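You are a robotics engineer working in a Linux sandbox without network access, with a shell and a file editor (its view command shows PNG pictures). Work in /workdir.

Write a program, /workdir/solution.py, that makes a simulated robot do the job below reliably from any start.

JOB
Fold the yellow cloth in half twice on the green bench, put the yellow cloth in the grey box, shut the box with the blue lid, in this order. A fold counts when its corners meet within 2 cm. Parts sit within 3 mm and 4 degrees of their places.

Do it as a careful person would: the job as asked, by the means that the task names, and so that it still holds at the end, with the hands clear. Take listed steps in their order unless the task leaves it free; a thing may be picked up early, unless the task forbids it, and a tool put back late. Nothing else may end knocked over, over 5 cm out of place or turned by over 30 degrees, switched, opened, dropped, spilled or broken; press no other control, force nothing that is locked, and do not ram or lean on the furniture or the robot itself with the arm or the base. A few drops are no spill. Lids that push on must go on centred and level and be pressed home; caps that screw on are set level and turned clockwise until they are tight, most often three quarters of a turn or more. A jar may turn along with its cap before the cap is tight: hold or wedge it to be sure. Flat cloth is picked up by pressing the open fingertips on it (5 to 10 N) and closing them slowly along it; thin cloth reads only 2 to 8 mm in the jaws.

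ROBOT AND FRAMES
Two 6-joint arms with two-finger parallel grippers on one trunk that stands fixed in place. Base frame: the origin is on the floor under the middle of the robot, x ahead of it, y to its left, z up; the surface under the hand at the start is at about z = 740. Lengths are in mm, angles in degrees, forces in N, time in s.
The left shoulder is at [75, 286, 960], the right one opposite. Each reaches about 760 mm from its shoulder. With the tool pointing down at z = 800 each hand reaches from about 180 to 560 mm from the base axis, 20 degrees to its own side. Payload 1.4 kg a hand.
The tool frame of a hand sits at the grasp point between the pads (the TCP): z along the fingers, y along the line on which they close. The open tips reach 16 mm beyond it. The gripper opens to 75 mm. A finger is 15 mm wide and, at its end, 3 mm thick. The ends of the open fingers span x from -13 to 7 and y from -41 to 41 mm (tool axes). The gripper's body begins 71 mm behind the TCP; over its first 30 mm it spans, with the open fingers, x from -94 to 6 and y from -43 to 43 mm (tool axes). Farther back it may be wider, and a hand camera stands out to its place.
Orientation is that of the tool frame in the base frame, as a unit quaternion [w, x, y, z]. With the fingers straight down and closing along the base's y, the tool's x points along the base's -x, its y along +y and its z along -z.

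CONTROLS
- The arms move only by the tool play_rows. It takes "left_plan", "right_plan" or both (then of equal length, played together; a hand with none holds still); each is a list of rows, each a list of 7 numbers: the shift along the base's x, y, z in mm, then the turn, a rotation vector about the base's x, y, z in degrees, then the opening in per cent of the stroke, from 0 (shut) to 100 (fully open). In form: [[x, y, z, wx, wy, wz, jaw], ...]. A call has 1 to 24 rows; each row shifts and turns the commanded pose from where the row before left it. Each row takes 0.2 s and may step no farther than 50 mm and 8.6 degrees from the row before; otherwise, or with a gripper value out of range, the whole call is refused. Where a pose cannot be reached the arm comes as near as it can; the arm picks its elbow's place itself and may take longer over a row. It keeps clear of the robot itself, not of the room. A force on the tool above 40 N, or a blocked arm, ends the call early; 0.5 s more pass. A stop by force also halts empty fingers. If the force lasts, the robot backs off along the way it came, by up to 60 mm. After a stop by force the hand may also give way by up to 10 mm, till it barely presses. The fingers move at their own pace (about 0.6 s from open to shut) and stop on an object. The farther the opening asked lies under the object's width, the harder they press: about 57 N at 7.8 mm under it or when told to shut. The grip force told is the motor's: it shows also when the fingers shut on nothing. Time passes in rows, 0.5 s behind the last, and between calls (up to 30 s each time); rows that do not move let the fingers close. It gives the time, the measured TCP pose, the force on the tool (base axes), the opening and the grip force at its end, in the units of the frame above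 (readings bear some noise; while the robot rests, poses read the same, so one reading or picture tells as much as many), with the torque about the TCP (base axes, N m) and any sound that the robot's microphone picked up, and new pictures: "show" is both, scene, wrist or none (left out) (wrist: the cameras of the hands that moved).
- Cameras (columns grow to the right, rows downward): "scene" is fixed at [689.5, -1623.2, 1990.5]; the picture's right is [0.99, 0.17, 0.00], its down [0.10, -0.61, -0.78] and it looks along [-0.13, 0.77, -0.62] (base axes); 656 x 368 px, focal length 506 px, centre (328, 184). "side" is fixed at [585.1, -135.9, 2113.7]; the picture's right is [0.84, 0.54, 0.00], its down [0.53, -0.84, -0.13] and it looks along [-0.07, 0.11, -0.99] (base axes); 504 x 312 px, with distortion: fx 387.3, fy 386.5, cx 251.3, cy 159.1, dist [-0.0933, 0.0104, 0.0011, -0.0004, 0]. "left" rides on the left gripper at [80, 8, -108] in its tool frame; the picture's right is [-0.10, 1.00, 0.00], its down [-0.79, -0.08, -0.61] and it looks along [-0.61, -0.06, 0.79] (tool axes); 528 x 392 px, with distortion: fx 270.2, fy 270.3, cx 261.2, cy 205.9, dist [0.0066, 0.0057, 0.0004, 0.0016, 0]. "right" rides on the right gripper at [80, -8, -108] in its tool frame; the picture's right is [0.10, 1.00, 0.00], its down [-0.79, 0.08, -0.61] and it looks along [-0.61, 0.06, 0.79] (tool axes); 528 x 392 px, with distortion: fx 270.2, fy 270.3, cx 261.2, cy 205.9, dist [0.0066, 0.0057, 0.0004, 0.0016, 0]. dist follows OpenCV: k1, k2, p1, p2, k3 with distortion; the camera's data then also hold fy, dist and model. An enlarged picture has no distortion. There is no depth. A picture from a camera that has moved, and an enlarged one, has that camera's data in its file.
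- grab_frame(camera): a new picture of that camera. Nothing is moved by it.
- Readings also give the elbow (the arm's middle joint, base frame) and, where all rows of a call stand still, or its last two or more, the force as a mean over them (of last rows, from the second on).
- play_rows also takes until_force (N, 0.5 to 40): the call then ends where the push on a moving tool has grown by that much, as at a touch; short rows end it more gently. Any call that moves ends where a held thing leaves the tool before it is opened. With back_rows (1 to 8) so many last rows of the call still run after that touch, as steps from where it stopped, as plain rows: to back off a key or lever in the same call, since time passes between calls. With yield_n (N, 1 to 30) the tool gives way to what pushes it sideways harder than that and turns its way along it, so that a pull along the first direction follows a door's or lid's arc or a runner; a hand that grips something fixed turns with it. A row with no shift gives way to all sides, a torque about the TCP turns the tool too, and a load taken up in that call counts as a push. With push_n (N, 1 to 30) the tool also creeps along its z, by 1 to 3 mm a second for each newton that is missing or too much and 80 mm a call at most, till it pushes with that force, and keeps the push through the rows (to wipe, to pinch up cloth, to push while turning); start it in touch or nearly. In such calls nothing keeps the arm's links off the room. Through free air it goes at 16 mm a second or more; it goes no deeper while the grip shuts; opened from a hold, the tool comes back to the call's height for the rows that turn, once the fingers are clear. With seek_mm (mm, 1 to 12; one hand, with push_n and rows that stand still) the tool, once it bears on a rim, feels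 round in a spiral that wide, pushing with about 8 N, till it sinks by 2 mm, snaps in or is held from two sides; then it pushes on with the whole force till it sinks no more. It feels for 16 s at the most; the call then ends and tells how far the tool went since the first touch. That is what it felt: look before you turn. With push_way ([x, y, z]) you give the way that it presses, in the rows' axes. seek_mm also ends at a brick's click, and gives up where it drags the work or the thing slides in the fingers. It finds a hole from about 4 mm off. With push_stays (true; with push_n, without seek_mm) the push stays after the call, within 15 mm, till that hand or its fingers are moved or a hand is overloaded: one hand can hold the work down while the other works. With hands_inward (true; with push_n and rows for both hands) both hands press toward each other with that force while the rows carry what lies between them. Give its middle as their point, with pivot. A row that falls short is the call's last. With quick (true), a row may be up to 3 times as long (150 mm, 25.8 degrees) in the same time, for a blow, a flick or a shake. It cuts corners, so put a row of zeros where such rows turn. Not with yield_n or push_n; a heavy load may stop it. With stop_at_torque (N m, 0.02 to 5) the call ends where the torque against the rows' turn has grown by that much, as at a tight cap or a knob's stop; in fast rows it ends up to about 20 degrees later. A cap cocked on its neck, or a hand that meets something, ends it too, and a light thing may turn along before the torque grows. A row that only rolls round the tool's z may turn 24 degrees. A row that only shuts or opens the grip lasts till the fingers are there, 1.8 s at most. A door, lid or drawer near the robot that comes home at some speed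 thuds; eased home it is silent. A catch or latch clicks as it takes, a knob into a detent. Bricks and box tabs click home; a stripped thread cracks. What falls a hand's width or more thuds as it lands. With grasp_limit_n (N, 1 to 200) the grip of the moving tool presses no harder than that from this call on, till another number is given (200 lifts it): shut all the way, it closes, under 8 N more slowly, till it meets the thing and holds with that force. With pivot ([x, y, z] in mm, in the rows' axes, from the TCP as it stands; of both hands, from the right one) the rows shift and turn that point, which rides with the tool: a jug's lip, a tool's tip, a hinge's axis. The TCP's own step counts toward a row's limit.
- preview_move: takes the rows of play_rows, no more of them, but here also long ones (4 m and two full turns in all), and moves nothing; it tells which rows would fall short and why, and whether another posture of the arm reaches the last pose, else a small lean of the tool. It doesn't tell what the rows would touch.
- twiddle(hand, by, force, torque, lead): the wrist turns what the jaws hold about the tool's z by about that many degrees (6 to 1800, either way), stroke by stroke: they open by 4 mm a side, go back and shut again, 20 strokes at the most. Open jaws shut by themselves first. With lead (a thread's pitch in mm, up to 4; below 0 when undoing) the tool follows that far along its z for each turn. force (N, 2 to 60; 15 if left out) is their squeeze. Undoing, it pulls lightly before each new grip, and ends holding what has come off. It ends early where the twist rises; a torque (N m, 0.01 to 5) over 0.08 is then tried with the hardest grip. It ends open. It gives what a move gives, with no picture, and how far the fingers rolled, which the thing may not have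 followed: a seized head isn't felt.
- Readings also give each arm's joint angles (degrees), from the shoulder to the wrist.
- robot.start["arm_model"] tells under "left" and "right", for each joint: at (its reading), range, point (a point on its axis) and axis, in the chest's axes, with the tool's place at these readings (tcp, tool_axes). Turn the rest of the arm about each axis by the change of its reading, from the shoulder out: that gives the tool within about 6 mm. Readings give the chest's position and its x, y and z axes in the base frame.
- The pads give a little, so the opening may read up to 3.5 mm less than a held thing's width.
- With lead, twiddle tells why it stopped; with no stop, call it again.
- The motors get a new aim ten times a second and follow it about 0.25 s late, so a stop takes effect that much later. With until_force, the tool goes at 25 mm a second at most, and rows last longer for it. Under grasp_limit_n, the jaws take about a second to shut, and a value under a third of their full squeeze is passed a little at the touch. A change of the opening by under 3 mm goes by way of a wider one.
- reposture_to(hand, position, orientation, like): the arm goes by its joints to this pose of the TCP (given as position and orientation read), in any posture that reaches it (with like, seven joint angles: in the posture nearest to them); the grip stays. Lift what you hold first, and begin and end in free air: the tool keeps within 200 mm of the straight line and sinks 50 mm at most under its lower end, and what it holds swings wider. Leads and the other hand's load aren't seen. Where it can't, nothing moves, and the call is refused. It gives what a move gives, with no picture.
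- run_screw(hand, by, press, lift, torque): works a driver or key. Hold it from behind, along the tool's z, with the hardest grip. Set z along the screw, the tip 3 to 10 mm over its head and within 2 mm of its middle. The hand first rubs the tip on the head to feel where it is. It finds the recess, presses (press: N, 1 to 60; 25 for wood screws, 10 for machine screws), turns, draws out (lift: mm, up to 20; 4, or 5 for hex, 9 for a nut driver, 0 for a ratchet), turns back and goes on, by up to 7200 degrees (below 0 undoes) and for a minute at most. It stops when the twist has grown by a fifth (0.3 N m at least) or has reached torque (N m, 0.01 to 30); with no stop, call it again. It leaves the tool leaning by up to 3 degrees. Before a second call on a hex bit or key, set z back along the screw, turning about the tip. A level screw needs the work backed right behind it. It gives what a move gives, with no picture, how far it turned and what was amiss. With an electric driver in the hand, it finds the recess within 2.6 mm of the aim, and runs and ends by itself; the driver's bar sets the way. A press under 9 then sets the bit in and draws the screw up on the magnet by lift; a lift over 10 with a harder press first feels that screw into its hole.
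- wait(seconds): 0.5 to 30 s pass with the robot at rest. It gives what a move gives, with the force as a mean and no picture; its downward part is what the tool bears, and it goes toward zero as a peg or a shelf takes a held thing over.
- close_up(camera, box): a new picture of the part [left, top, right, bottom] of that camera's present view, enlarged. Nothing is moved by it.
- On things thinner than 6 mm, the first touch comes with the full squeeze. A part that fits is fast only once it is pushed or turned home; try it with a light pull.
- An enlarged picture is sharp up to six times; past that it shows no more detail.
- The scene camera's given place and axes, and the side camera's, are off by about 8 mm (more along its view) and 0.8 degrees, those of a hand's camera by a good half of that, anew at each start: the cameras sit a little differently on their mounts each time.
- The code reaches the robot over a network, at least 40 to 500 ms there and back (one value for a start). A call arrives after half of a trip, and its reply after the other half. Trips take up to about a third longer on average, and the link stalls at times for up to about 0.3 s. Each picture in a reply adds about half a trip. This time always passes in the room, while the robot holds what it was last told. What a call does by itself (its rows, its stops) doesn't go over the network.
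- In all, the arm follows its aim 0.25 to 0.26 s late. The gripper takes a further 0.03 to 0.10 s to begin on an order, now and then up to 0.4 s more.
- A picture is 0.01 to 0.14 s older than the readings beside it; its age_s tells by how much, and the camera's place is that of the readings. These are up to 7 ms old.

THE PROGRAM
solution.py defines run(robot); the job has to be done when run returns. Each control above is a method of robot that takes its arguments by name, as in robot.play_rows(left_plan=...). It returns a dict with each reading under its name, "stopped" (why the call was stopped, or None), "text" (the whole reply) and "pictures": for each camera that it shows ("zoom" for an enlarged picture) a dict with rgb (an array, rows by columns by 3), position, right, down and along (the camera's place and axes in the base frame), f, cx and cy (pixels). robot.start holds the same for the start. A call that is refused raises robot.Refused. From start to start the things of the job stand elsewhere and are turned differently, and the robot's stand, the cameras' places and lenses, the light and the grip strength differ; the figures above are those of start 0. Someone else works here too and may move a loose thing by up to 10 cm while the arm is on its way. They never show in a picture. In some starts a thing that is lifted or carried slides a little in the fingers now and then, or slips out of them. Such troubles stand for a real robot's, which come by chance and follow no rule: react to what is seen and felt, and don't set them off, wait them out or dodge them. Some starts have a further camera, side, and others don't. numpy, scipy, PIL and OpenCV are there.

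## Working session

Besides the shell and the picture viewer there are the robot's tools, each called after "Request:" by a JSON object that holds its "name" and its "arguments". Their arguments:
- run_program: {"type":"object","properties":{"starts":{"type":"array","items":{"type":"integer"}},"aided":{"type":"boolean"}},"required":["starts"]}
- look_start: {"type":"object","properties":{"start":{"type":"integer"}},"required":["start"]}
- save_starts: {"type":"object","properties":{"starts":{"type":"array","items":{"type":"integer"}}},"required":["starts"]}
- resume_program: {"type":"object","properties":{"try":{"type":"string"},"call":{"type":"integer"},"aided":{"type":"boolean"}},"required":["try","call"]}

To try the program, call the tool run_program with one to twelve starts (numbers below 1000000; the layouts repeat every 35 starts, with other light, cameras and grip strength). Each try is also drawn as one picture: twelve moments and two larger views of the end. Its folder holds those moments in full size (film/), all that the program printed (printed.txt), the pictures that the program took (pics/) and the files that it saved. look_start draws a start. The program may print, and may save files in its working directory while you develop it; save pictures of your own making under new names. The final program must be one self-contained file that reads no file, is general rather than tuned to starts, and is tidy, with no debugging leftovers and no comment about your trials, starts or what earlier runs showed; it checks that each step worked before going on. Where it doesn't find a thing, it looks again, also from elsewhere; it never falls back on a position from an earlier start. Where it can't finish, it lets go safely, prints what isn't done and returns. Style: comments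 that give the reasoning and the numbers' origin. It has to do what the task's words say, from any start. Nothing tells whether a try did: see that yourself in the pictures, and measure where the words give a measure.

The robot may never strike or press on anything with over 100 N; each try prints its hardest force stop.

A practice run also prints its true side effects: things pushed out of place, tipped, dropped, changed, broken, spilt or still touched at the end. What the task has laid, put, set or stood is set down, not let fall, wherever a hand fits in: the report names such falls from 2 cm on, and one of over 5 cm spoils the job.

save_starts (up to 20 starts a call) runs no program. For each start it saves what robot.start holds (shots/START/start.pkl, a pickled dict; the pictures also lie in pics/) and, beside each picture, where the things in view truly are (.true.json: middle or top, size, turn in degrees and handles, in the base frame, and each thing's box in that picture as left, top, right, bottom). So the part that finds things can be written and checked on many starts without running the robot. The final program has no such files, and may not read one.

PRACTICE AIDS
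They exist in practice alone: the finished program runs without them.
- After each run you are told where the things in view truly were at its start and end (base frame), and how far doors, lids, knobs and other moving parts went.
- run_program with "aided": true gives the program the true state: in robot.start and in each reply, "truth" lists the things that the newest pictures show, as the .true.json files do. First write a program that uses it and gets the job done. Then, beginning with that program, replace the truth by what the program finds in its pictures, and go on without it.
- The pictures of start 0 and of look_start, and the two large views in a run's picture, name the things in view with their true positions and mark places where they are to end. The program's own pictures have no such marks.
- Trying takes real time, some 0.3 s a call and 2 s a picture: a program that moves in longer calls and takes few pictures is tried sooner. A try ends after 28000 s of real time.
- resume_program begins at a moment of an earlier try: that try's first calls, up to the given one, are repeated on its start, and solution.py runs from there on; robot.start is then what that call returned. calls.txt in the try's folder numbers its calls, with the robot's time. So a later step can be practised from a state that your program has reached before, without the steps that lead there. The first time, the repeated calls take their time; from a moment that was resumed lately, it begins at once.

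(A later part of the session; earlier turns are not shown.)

View /workdir/dev/m.png

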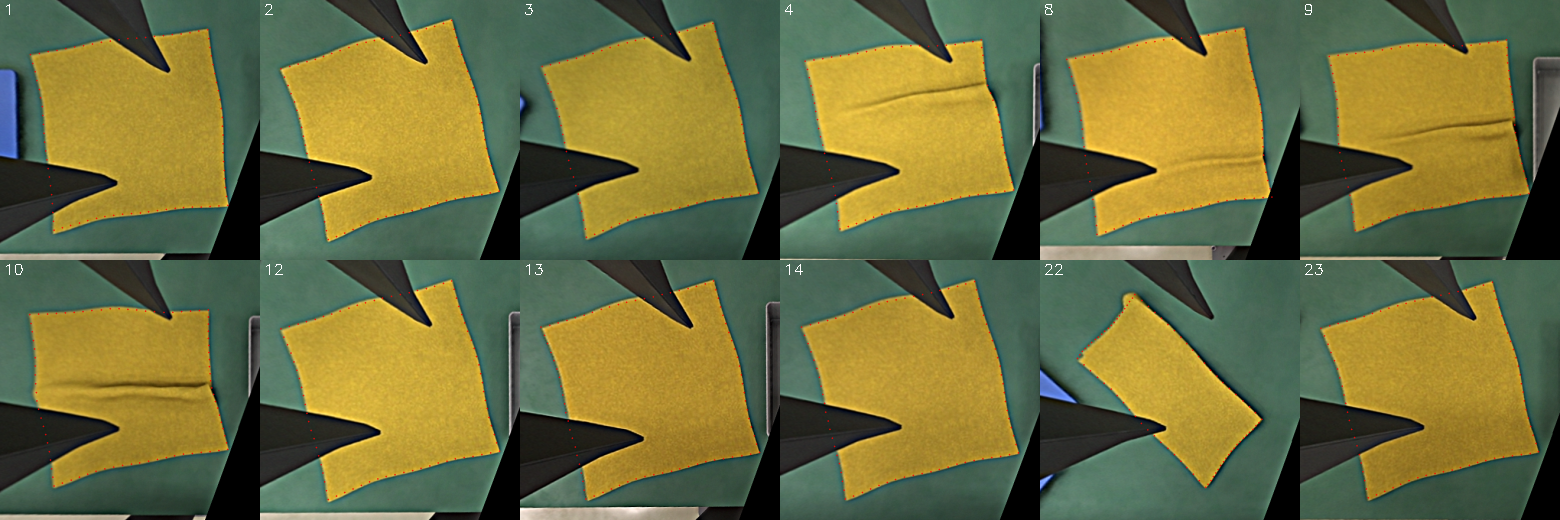

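```bash
cd /workdir && ls && ls dev && wc -l src/*.py && cat dev/x.sh && cat dev/e.py && cat src/c_cloth.py
```

```text
__pycache__
dev
pics
runs
shots
solution.py
src
start0
_ck.py
_p.py
a_base_old.py
all_left.png
all_right.png
all_scene.png
all_side.png
an_cal.py
b.sh
b_job_old.py
boxes.py
cams.py
core.py
dbg.py
e.py
e1.py
e10.py
e11.py
e12.py
e13.py
e14.py
e15.py
e16.py
e17.py
e18.py
e19.py
e2.py
e20.py
e21.py
e22.py
e23.py
e24.py
e25.py
e27.py
e3.py
e30.py
e31.py
e32.py
e33.py
e34.py
e35.py
e36.py
e37.py
e38.py
e39.py
e4.py
e40.py
e5.py
e6.py
e7.py
e8.py
e9.py
e_cal.py
ev.py
ex.py
f1.py
f1a.py
f2.py
f3.py
f4.py
fold.py
g.sh
im.py
kin.py
l.sh
lay.py
lib0.py
list.py
m.png
m2.png
mk.sh
mkr.sh
mont.py
off.py
off2.py
om.py
om2.py
om3.py
q1.py
r22.py
r25.py
reg.py
res.sh
sm.py
sm2.py
src_055
src_069
src_070
src_083
src_089
src_090
t1.py
t2.py
t_away.py
t_bow.py
t_cal.py
t_dn.py
t_far.py
t_far2.py
t_flip.py
t_in.py
t_k.py
t_plan.py
t_reach.py
t_shape.py
t_spat.py
t_sq.py
t_x.py
tips.py
v.sh
wrap.py
x.sh
  690 src/a_base.py
  118 src/b_job.py
  415 src/c_cloth.py
  172 src/d_lid.py
  381 src/dbg.py
 1776 total
# usage: x.sh exp.py 'VAR dict'
cd /workdir; echo "VAR=$2" > dev/_p.py; cat src/a_base.py src/b_job.py src/c_cloth.py src/d_lid.py src/dbg.py dev/_p.py $1 dev/wrap.py > solution.py; python3 -m py_compile solution.py; python3 -m pyflakes solution.py 2>/dev/null | grep -v "multiple\|unused\|redefinition"; date
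def let_go(rig): raise Done
D.update(only2=1,evs=1)
_tz=tz
def tz(rig,arm,C=None,mm=42,n=[0]):
    n[0]+=1
    if n[0]%2==0: _tz(rig,arm,C,mm)
def pair(rig, middle, angle, span, tilts, lean=0.0):
    across = heading(angle + 90)
    return {arm: (middle + arm.side * span / 2 * across, turn(-lean * across) @ hand_axes(angle - 90 * arm.side, tilt))
            for arm, tilt in zip(rig.arms, tilts)}


def in_reach(poses, spare):
    return all(arm.reaches(tip + 8 * UP + spare * way, rot, 4.0)
               for arm, (tip, rot) in poses.items() for way in (unit((tip - arm.base) * [1, 1, 0]), -AHEAD))


def pinch(rig, grips, opening):
    """Shuts the pressing fingers slowly; where they stall on the way, presses less and shuts them again."""
    for lift in (0, 1, 3):
        if lift:
            note("stalled", [arm.width for arm in grips])  #D
            rig.move([shifted(grips, lift * UP)], 40)
        rig.hold(list(grips), list(np.linspace(opening, 0, 2 + int(opening / 6))[1:]) + [0, 0])
        opening = max(arm.width for arm in grips)
        if opening < 14:
            break
    for arm in grips:
        arm.trim = np.zeros(6)


def part(rig, poses):
    """Takes the hands up and away from each other."""
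    rig.move([raised({arm: (tip + 40 * rot[:, 0] * [1, 1, 0], rot) for arm, (tip, rot) in poses.items()}, 70)], 70)


def unpinch(rig, grips, opening, force):
    rig.press(grips, force)
    rig.hold(list(grips), list(np.linspace(0, opening + 8, 8)[1:]) + [opening + 8])
    rig.move([grips, raised(grips, 30)], 70)
    part(rig, shifted(grips, 30 * UP))


def carry(rig, stations, speed):
    rig.move([eased(poses) for poses in stations], speed)
    show(rig, "carry", list(stations[0]), stations[-1])  #D
    if min(arm.width for arm in stations[0]) < EMPTY:
        raise Trouble("the cloth slipped out of the fingers")


def in_line(rig, middle, angle, span, tilts, lean=0.0):
    """Both hands turned alike on a line, the left one ahead of the right one."""
    line = heading(angle)
    return {arm: (middle + arm.side * span / 2 * line, turn(lean * line) @ hand_axes(angle, tilt)) for arm, tilt in zip(rig.arms, tilts)}


def sheet_line(sheet):
    far = sheet.facing(AHEAD)
    ends = [sheet.on_edge(k) - 12 * sheet.normals[k] for k in (far, (far + 2) % 4)]
    line = ends[0] - ends[1]
    return (ends[0] + ends[1]) / 2 + UP, bearing(line), np.linalg.norm(line)


def sheet_tilts(rig, middle, angle, span, spare):
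    tilts = [next((tilt for tilt in choices if in_reach({arm: in_line(rig, middle, angle, span, (tilt, tilt))[arm]}, spare)), None)
             for arm, choices in zip(rig.arms, (range(18, 46, 3), range(25, -1, -5)))]
    if None in tilts or angle < 6 or tilts[0] - tilts[1] > 20 + angle / 2:
        return None
    return np.array(tilts, float)


def moved(points, about, shift, degrees):
    return (points - about) @ turn(UP * degrees).T + about + shift


def draw_near(rig, sheet):
    """Slides and turns the cloth with the fingertips to where both hands reach the fold line."""
    room, (middle, angle, span) = rig.room(), sheet_line(sheet)
    rim = np.array([sheet.on_edge(k, share) for k in range(4) for share in np.linspace(0, 1, 7)])
    plans = []
    for goal in (11, 16, 21):
        for x in range(420, 520, 10):
            for y in range(-80, 70, 10):
                shift, degrees = np.array([x, y, middle[2]]) - middle, max(0.0, goal - angle)
                tilts = sheet_tilts(rig, middle + shift, angle + degrees, span, 10)
                if tilts is not None:
                    cost = (2 * max(0, tilts[0] - 33) + 3 * max(0, 10 - room(moved(rim, middle, shift, degrees)).min())
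                            + np.linalg.norm(shift) / 15 + abs(goal - 16))
                    plans.append((cost, shift, degrees))
    if not plans:
        raise Trouble("the cloth cannot be brought within reach")
    cost, shift, degrees = min(plans, key=lambda plan: plan[0])
    spots = np.array([sheet.on_edge(k, share) - 18 * sheet.normals[k] + UP for k in range(4) for share in np.linspace(0.1, 0.9, 9)])
    ways = moved(spots, middle, shift, degrees) - spots
    ahead = np.maximum(0, ((spots[None] - spots[:, None]) * ways).sum(axis=-1) / (np.linalg.norm(ways, axis=1) + 10))
    choices = sorted(((np.minimum(ahead[i], ahead[j]) ** 2).sum(), i, j) for i in range(len(spots)) for j in range(len(spots))
                     if spots[i, 1] - spots[j, 1] > 200)
    for _, *chosen in choices:
        track = [{arm: (moved(spots[k], middle, t * shift, t * degrees) + 9 * min(1, 4 * t) * ways[k] / max(9, np.linalg.norm(ways[k])),
                        hand_axes(t * degrees, 10)) for arm, k in zip(rig.arms, chosen)} for t in np.linspace(0, 1, 5)]
        if all(arm.ease(*pose)[1] <= 20 for poses in (track[0], track[-1]) for arm, pose in poses.items()) and rig.gap(hull(track, 25)) > 10:
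            break
    else:
        raise Trouble("the cloth cannot be brought within reach")
    note("draw near", cost, shift, degrees, spots[chosen][:, :2].ravel() - np.tile(middle[:2], 2))  #D
    track = [eased(poses) for poses in track]
    rig.travel(raised(track[0], 80), 25)
    rig.move([raised(track[0], 7)], 70)
    rig.press(track[0], 5)
    rig.follow({arm: [arm.order(*poses[arm], -5 * UP) for poses in track[1:]] for arm in rig.arms}, 40)
    here = {arm: (arm.tip(), track[-1][arm][1]) for arm in rig.arms}
    rig.move([shifted(here, 3 * UP), raised(here, 80)], 70)
    rig.places["cloth"] = sheet.middle + shift


def strip_laying(rig, site, angle, span):
    way, across, drop, drag = heading(angle - 90), heading(angle), (rig.size - 38) / 2, P["drag1"]
    end, path = site + way * (drop - rig.size / 4), []
    for back, high, aside, slope, lean in (
            (drop + drag + 10, drop + 15, P["sa"] + P["sb"], P["slope1"], 0), (drop + drag - 5, drop - 8, P["sb"], P["slope1"], 6),
            (drag + 20, 30, 0, 0, 10), (drag, 20, 0, 0, 10), (0, 16, 0, 0, 10)):
        poses = in_line(rig, end - back * way + high * UP + aside * across, angle, span, (18, 14), -lean)
        path.append({arm: (tip - UP * arm.side * slope / 2, turn(UP * toe) @ rot) for (arm, (tip, rot)), toe in zip(poses.items(), P["toes"])})
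    return path


def strip_site(rig):
    room, size, sites = rig.room(), rig.size, []
    for angle in (40, 45, 50):
        way, across = heading(angle - 90), heading(angle)
        rim = np.array([a * way + b * across for a in (-size / 4 - P["drag1"], -size / 4, 0, size / 4)
                        for b in np.linspace(-size / 2, size / 2, 9)])
        for x in range(380, 510, 10):
            for y in range(-100, 110, 10):
                site = np.array([x, y, rig.bench])
                grips = pair(rig, site + UP, angle, size / 2 - 15, (P["near"], P["far"]))
                if rig.gap(hull([grips], STROKE)) > 15 and in_reach(grips, 12):
                    cost = (1.5 * max(0, 12 - room(site + rim[9:]).min()) + 2 * max(0, 12 - rig.gap(site + rim))
                            + 0.5 * abs(angle - 45) + 0.1 * math.hypot(x - 410, y - 10))
                    sites.append((cost, site, angle))
    plans = []
    for cost, site, angle in sorted(sites, key=lambda choice: choice[0])[:60]:
        path = strip_laying(rig, site, angle, size - 16)
        cost += 0.5 * max(arm.ease(*pose)[1] for poses in path[::4] for arm, pose in poses.items())
        plans.append((cost, site, angle, path))
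    for cost, site, angle, path in sorted(plans, key=lambda plan: plan[0])[:30]:
        path = [eased(poses) for poses in path + [shifted(path[-1], 30 * heading(angle - 90) - 10 * UP)]]
        if cost < np.inf and rig.gap(hull(path, 30)) > 12 and rig.allows(path):
            note("strip site", cost, site, angle)  #D
            return site, angle
    raise Trouble("there is no room to lay the cloth")


def reaches_from(rig, arm, inward, way):
    start = arm.tip() * [1, 1, 0] + UP * (rig.bench + 2) + inward
    view = rig.look(arm)
    return [extent(view, start, sign * way) for sign in (-1, 1)]


def fold_sheet(rig, sheet):
    middle, angle, span = sheet_line(sheet)
    tilts, opening = sheet_tilts(rig, middle, angle, span, 2), P["open1"]
    if tilts is None:
        draw_near(rig, sheet)
        return
    note("tilts", middle, angle, tilts)  #D
    rig.travel(raised(in_line(rig, middle, angle + 6, span + 20, tilts), 90), opening)
    site, final = strip_site(rig)
    views = [rig.look(arm) for arm in rig.arms]
    if not lies_still(views, sheet):
        raise Trouble("the cloth has been moved")
    sheet = trace_sheet(views, rig.bench, 1.5, sheet.corners)
    middle, angle, span = sheet_line(sheet)
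    grips = in_line(rig, middle, angle, span, tilts)
    grips = {arm: (tip + off * heading(angle + 90), rot) for (arm, (tip, rot)), off in zip(grips.items(), P["offs"])}
    rig.move([raised(grips, 60), shifted(grips, 7 * UP)], 80)
    rig.settle(shifted(grips, 7 * UP))
    if not lies_still([rig.look(arm) for arm in rig.arms], sheet):
        raise Trouble("the cloth has been moved")
    rig.press(grips, 7)
    pinch(rig, grips, opening)
    flaps = [length for arm in rig.arms for length in reaches_from(rig, arm, -14 * arm.side * heading(angle), heading(angle + 90))]
    note("extent", flaps, [arm.width for arm in rig.arms])  #D
    if not all(EMPTY < arm.width < 10 for arm in rig.arms):
        unpinch(rig, grips, opening, 7)
        raise Trouble("the fingers did not get the cloth")
    rig.move([grips], 80)
    span += P["taut"]
    path = strip_laying(rig, site, final, span)
    over = np.mean([tip for tip, _ in path[0].values()], axis=0)
    top = over[2] - middle[2]
    carry(rig, [in_line(rig, middle + high * UP, angle, span, tilts) for high in (15, 60, 100, top)], 70)
    start = middle + top * UP
    carry(rig, [in_line(rig, start + t * (over - start) + 35 * math.sin(math.pi * t) ** 0.5 * UP, angle + t * (final - angle),
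                        span, tilts + t * ((18, 14) - tilts)) for t in (0.15, 0.5, 0.85)] + [path[0]], 90)
    rig.places["cloth"] = site
    carry(rig, path[1:], 50)
    path = relays1(rig, site, final, span, path)  #D
    way, jaws = heading(final - 90), [5, 10, 16, 24, 30]
    track = [eased(shifted(path[-1], way * jaw / 2)) for jaw in jaws]
    rig.play({arm: [arm.order(*poses[arm]) for poses in track] for arm in rig.arms}, jaws)
    end = shifted(path[-1], way * (15 + P["push"]) - P["down"] * UP)
    rig.move([eased(end), raised(end, 22), raised(end, 70)], 60)


def packet_laying(rig, site, span):
    drop, drag = (rig.size - P["open2"]) / 2, P["drag"]
    end, path = site - AHEAD * (drop - rig.size / 4), []
    for back, high, aside, lean, slope in (
            (drop + drag + 10, drop + 12, P["diag"], 22, 0), (drop + drag - 30, drop - 14, P["diag"], 26, P["slope"]),
            (drag - 5, 34, 0, 45, P["slope"]), (drag - 30, 22, 0, 45, 0), (0, 16, 0, 45, 0)):
        poses = pair(rig, end + [back, aside, high], P["twist"] * (high > 50), span - P["slack"], (24, 24), lean)
        path.append({arm: (tip - UP * arm.side * slope / 2, turn(UP * toe) @ rot) for (arm, (tip, rot)), toe in zip(poses.items(), P["toes2"])})
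    return path


def packet_site(rig):
    room, box, quarter = rig.room(), rig.places["box"], rig.size / 4
    rim = np.array([[a, b, 0] for a in (-quarter, 0, quarter, quarter + P["drag"]) for b in (-quarter, 0, quarter + 10)])
    wanted = np.array([np.clip(box[0][0], 440, 460), max(-30, box[0][1] + BOX.half + quarter + 150), rig.bench])
    sites = [wanted + [x, y, 0] for x in range(-30, 40, 10) for y in range(-40, 70, 10)]
    sites.sort(key=lambda site: 3 * max(0, 20 - room(site + rim).min()) + np.linalg.norm(site - wanted))
    for site in sites[:30]:
        path = [eased(poses) for poses in packet_laying(rig, site, 2 * quarter - 30)]
        if rig.gap(hull(path, 30)) > 10 and rig.allows(path):
            note("packet site", site, site - wanted)  #D
            return site
    raise Trouble("there is no room to lay the cloth")


def strip_ends(rig, strip):
    """The middles of the strip's open edge (left hand) and of its spine (right hand), and the way between them."""
    near = strip.facing(heading(135))
    out = unit(strip.normals[near] - strip.normals[near - 2])
    centre = (strip.on_edge((near + 1) % 4) + strip.on_edge((near + 3) % 4)) / 2
    return {arm: centre + out * ((strip.on_edge(k % 4) - centre) @ out) for arm, k in zip(rig.arms, (near, near + 2))}, out


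def strip_grips(rig, ends, insets, high, tilts=(30, 12)):
    edge, spine = ends.values()
    out = unit(edge - spine)
    a, b = edge - insets[0] * out, spine + insets[1] * out
    return eased(pair(rig, (a + b) / 2 + high * UP + P["along"] * np.cross(out, UP), bearing(out) - 90 + P["skew"], (a - b) @ out, tilts))


def pinch_strip(rig, ends, out):
    left, right = ends
    near = strip_grips(rig, ends, (-6, -4), 26)
    rig.move([near], 80)
    rig.settle(near, 2)
    for arm, inward in zip(ends, (-out, out)):
        shift = edge_shift(rig.look(arm), ends[arm], inward, 40, 1)
        note("edge again", arm.name, shift)  #D
        if shift is None:
            raise Trouble("the cloth has been moved")
        ends[arm] = ends[arm] + shift * inward
    insets = P["i"], P["si"]
    grips = strip_grips(rig, ends, insets, 1)
    rig.move([shifted(grips, 9 * UP)], 60)
    rig.settle(shifted(grips, 9 * UP))
    rig.press({left: grips[left]}, P["f"])
    rig.press({right: grips[right]}, P["force"])
    pinch(rig, {right: grips[right]}, STROKE)
    span = np.linalg.norm(grips[left][0] - grips[right][0])
    slack = span - math.sqrt(span ** 2 - (STROKE / 2) ** 2 - P["h"] ** 2)
    rig.move([{right: strip_grips(rig, ends, (0, P["si"] + inward), high, (30, tilt))[right]}
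              for inward, high, tilt in ((3, 1, 14), (slack, P["h"], 24))], 40)
    tz(rig, left, ends[left] + 8 * UP, 50)  #D
    pinch(rig, {left: grips[left]}, STROKE)
    tz(rig, left, left.tip() + 15 * out, 50); note("yaws", [round(wrap(bearing(grips[a][1][:, 1]) - bearing(out) - 90, 180), 1) for a in rig.arms], round(bearing(out)))  #D
    flaps = [length for length in reaches_from(rig, left, -30 * out, np.cross(out, UP)) if length is not None]
    note("extents", flaps, left.width, right.width)  #D
    if not (2.6 < left.width < 14 and 2.1 < right.width < 14 and max(flaps, default=0) < rig.size / 2 - 21):
        unpinch(rig, grips, STROKE, P["force"])
        raise Trouble("the fingers did not get both layers")
    rig.move([{left: grips[left]}], 40)
    return grips


def fold_strip(rig, strip):
    if rig.places["box"] is None:
        locate(rig, BOX, rig.right)
    ends, out = strip_ends(rig, strip)
    rig.travel(strip_grips(rig, ends, (-10, -10), 70), STROKE)
    site = packet_site(rig)
    a, b = (tip for tip, _ in pinch_strip(rig, ends, out).values())
    middle, angle, span = (a + b) / 2, bearing(out) - 90, np.linalg.norm(a - b)
    path = packet_laying(rig, site, span)
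    over = np.mean([tip for tip, _ in path[0].values()], axis=0)
    top = over[2] - middle[2]
    carry(rig, [pair(rig, middle + high * UP, angle, span, tilts) for high, tilts in ((30, (30, 22)), (60, (24, 24)), (100, (24, 24)), (top, (24, 24)))], 70)
    start = middle + top * UP
    carry(rig, [pair(rig, start + t * (over - start) + 25 * math.sin(math.pi * t) ** 0.5 * UP, (1 - t) * angle, span, (24, 24), t * 22)
                for t in (0.15, 0.5, 0.85)] + [path[0]], 90)
    rig.places["cloth"] = site
    carry(rig, path[1:], 50)
    path = relays(rig, site, span, path)  #D
    rig.hold(rig.arms, [5, 10, 16, 16])
    backs, jaws = (5, 12, 20, 28, 36, 44, 50, 50), (18, 22, 28, 36, 44, 52, 56, 56)
    track = [eased({arm: (tip - back * rot[:, 2], rot) for arm, (tip, rot) in eased(path[-1]).items()}) for back in backs]
    rig.play({arm: [arm.order(*poses[arm]) for poses in track] for arm in rig.arms}, jaws)
    part(rig, track[-1])


def folds(rig, sheet):
    """How often the cloth is halved, by the lengths of its outline."""
    sides = sorted((sheet.lengths[:2] + sheet.lengths[2:]) / 2 / rig.size)
    if not all(0.4 < side < 0.6 or side > 0.85 for side in sides):
        raise Trouble("the cloth lies crumpled")
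    return sum(side < 0.6 for side in sides)


def fold(rig):
    sheet = survey(rig) if rig.size is None else inspect(rig)
    count = folds(rig, sheet)
    stage(rig, count, sheet)  #D
    if count < 2:
        (fold_sheet, fold_strip)[count](rig, sheet)
    return count == 2


def loose_corner(view, corner, way):
    """Where the outermost of the two loose edges meet."""
    seen = view.on_level(view.cloth_border(1), corner[2] + 2) - corner
    seen = seen[np.linalg.norm(seen, axis=1) < 50]
    if len(seen) < 40:
        raise Trouble("the cloth has been moved")
    return corner + sum(np.percentile(seen @ side, 97) * side for side in (heading(way - 45), heading(way + 45)))


def find_grip(rig, packet):
    arm = rig.right
    k = int(np.argmax((packet.corners - packet.middle) @ heading(45)))
    way = bearing(packet.normals[k] + packet.normals[k - 1])
    above = {arm: (packet.corners[k] - P["depth"] * heading(way) + 35 * UP, hand_axes(way, 8))}
    rig.travel({**raised(above, 35), rig.left: rig.home(rig.left)}, STROKE)
    rig.move([eased(above)], 70)
    rig.settle(eased(above), 2)
    corner = loose_corner(rig.look(arm), packet.corners[k], way)
    note("corner", way, corner - packet.corners[k], arm.ease(above[arm][0] - 35 * UP, above[arm][1])[1])  #D
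    return corner - P["depth"] * heading(way), way


def gather(rig, grip, way):
    """Sweeps the corner's layers together from both sides, farther in each time till all four are held."""
    arm = rig.right
    grips = eased({arm: (grip, hand_axes(way, 8))})
    rig.move([shifted(grips, 35 * UP), shifted(grips, 9 * UP)], 60, STROKE)
    rig.settle(shifted(grips, 9 * UP))
    for step in P["steps"]:
        if step:
            rig.hold([arm], [15, 30, 45, 60, STROKE, STROKE])
            grips = shifted(grips, -step * heading(way))
            rig.move([shifted(grips, 2 * UP)], 30)
            rig.settle(shifted(grips, 2 * UP))
        rig.press(grips, 6)
        ez(rig, arm)  #D
        rig.hold([arm], list(np.linspace(STROKE, 0, 20)[1:]) + [0, 0])
        arm.trim = np.zeros(6)
        rig.move([grips], 60)
        note("gather", arm.width)  #D
        if arm.width > P["all4"]:
            break
    return grips


def square_up(rig, packet):
    arm = rig.right
    grip, way = find_grip(rig, packet)
    grips = gather(rig, grip, way)
    rig.hold([arm], [8, 16, 24, 32, 40, 40])
    rig.move([raised(grips, 40), raised(grips, 80)], 60)
    return grips[arm][0], way


def pack(rig, grip, way):
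    arm, box = rig.right, rig.places["box"]
    grip = gather(rig, grip, way)[arm][0]
    final = -45 + wrap(bearing(box[1][:, 0]), 90)
    middle = box[0] * [1, 1, 0] + rig.bench * UP
    path = [{arm: (middle + along * heading(final) + high * UP, hand_axes(final, 18 if high > 100 else 22))} for along, high in (
        (-200, 170), (-172, 110), (-135, 72), (-60, P["cross"]), (20, P["cross"] - 10), (P["end"] - 27, 25), (P["end"], 12))]
    rise = [grip + up * UP - 0.3 * min(up, 160) * heading(way) for up in (15, 110, 170)]
    over = path[0][arm][0]
    carry(rig, [{arm: (place, hand_axes(way, tilt))} for place, tilt in zip(rise, (8, 18, 18))], 70)
    carry(rig, [{arm: (rise[-1] + t * (over - rise[-1]), hand_axes(way + t * (final - way), 18))} for t in (0.25, 0.5, 0.75, 1)], 90)
    carry(rig, path[1:4], 50)
    carry(rig, path[4:], 50)
    rig.hold([arm], [8, 14, 20, 26, 32, 32])
    rig.move([raised(path[-1], 40), raised(path[-1], 80)], 60)


def tuck(rig, box, over):
    """Draws cloth that lies over the rim in, with a fingertip on the cloth inside."""
    arm = rig.right
    side = box[1] @ np.r_[np.clip(over[:2], -52, 52), 0]
    start = {arm: ((box[0] + side) * [1, 1, 0] + UP * (rig.bench + 10), hand_axes(0, 15))}
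    end = shifted(start, -30 * unit(side))
    rig.travel(raised(start, 90), 0)
    rig.move([eased(start)], 50)
    rig.follow({arm: [arm.order(*eased(poses)[arm], -4 * UP) for poses in (start, end)]}, 30)
    rig.move([raised(end, 10), raised(end, 90)], 60)


def stow(rig):
    box, view = locate(rig, BOX, rig.right)
    rows, columns = np.nonzero(ndimage.binary_opening(view.yellow, iterations=2))
    seen = (view.on_level(np.c_[columns, rows], box[0][2]) - box[0]) @ box[1]
    out = np.abs(seen[:, :2]).max(axis=1) - BOX.half
    note("in box", (out < -3).sum(), ((out > -3) & (out < 40)).sum(), out[out < 40].max() if (out < 40).any() else None)  #D
    if (out < -3).sum() < 2000:
        packet = inspect(rig)
        grip, way = square_up(rig, packet)
        stage(rig, 3, (grip, way))  #D
        pack(rig, grip, way)
        stage(rig, 4, None)  #D
        return False
    over = seen[(out > -3) & (out < 40)]
    if len(over) > 15:
        tuck(rig, box, over.mean(axis=0))
    return len(over) <= 15
```

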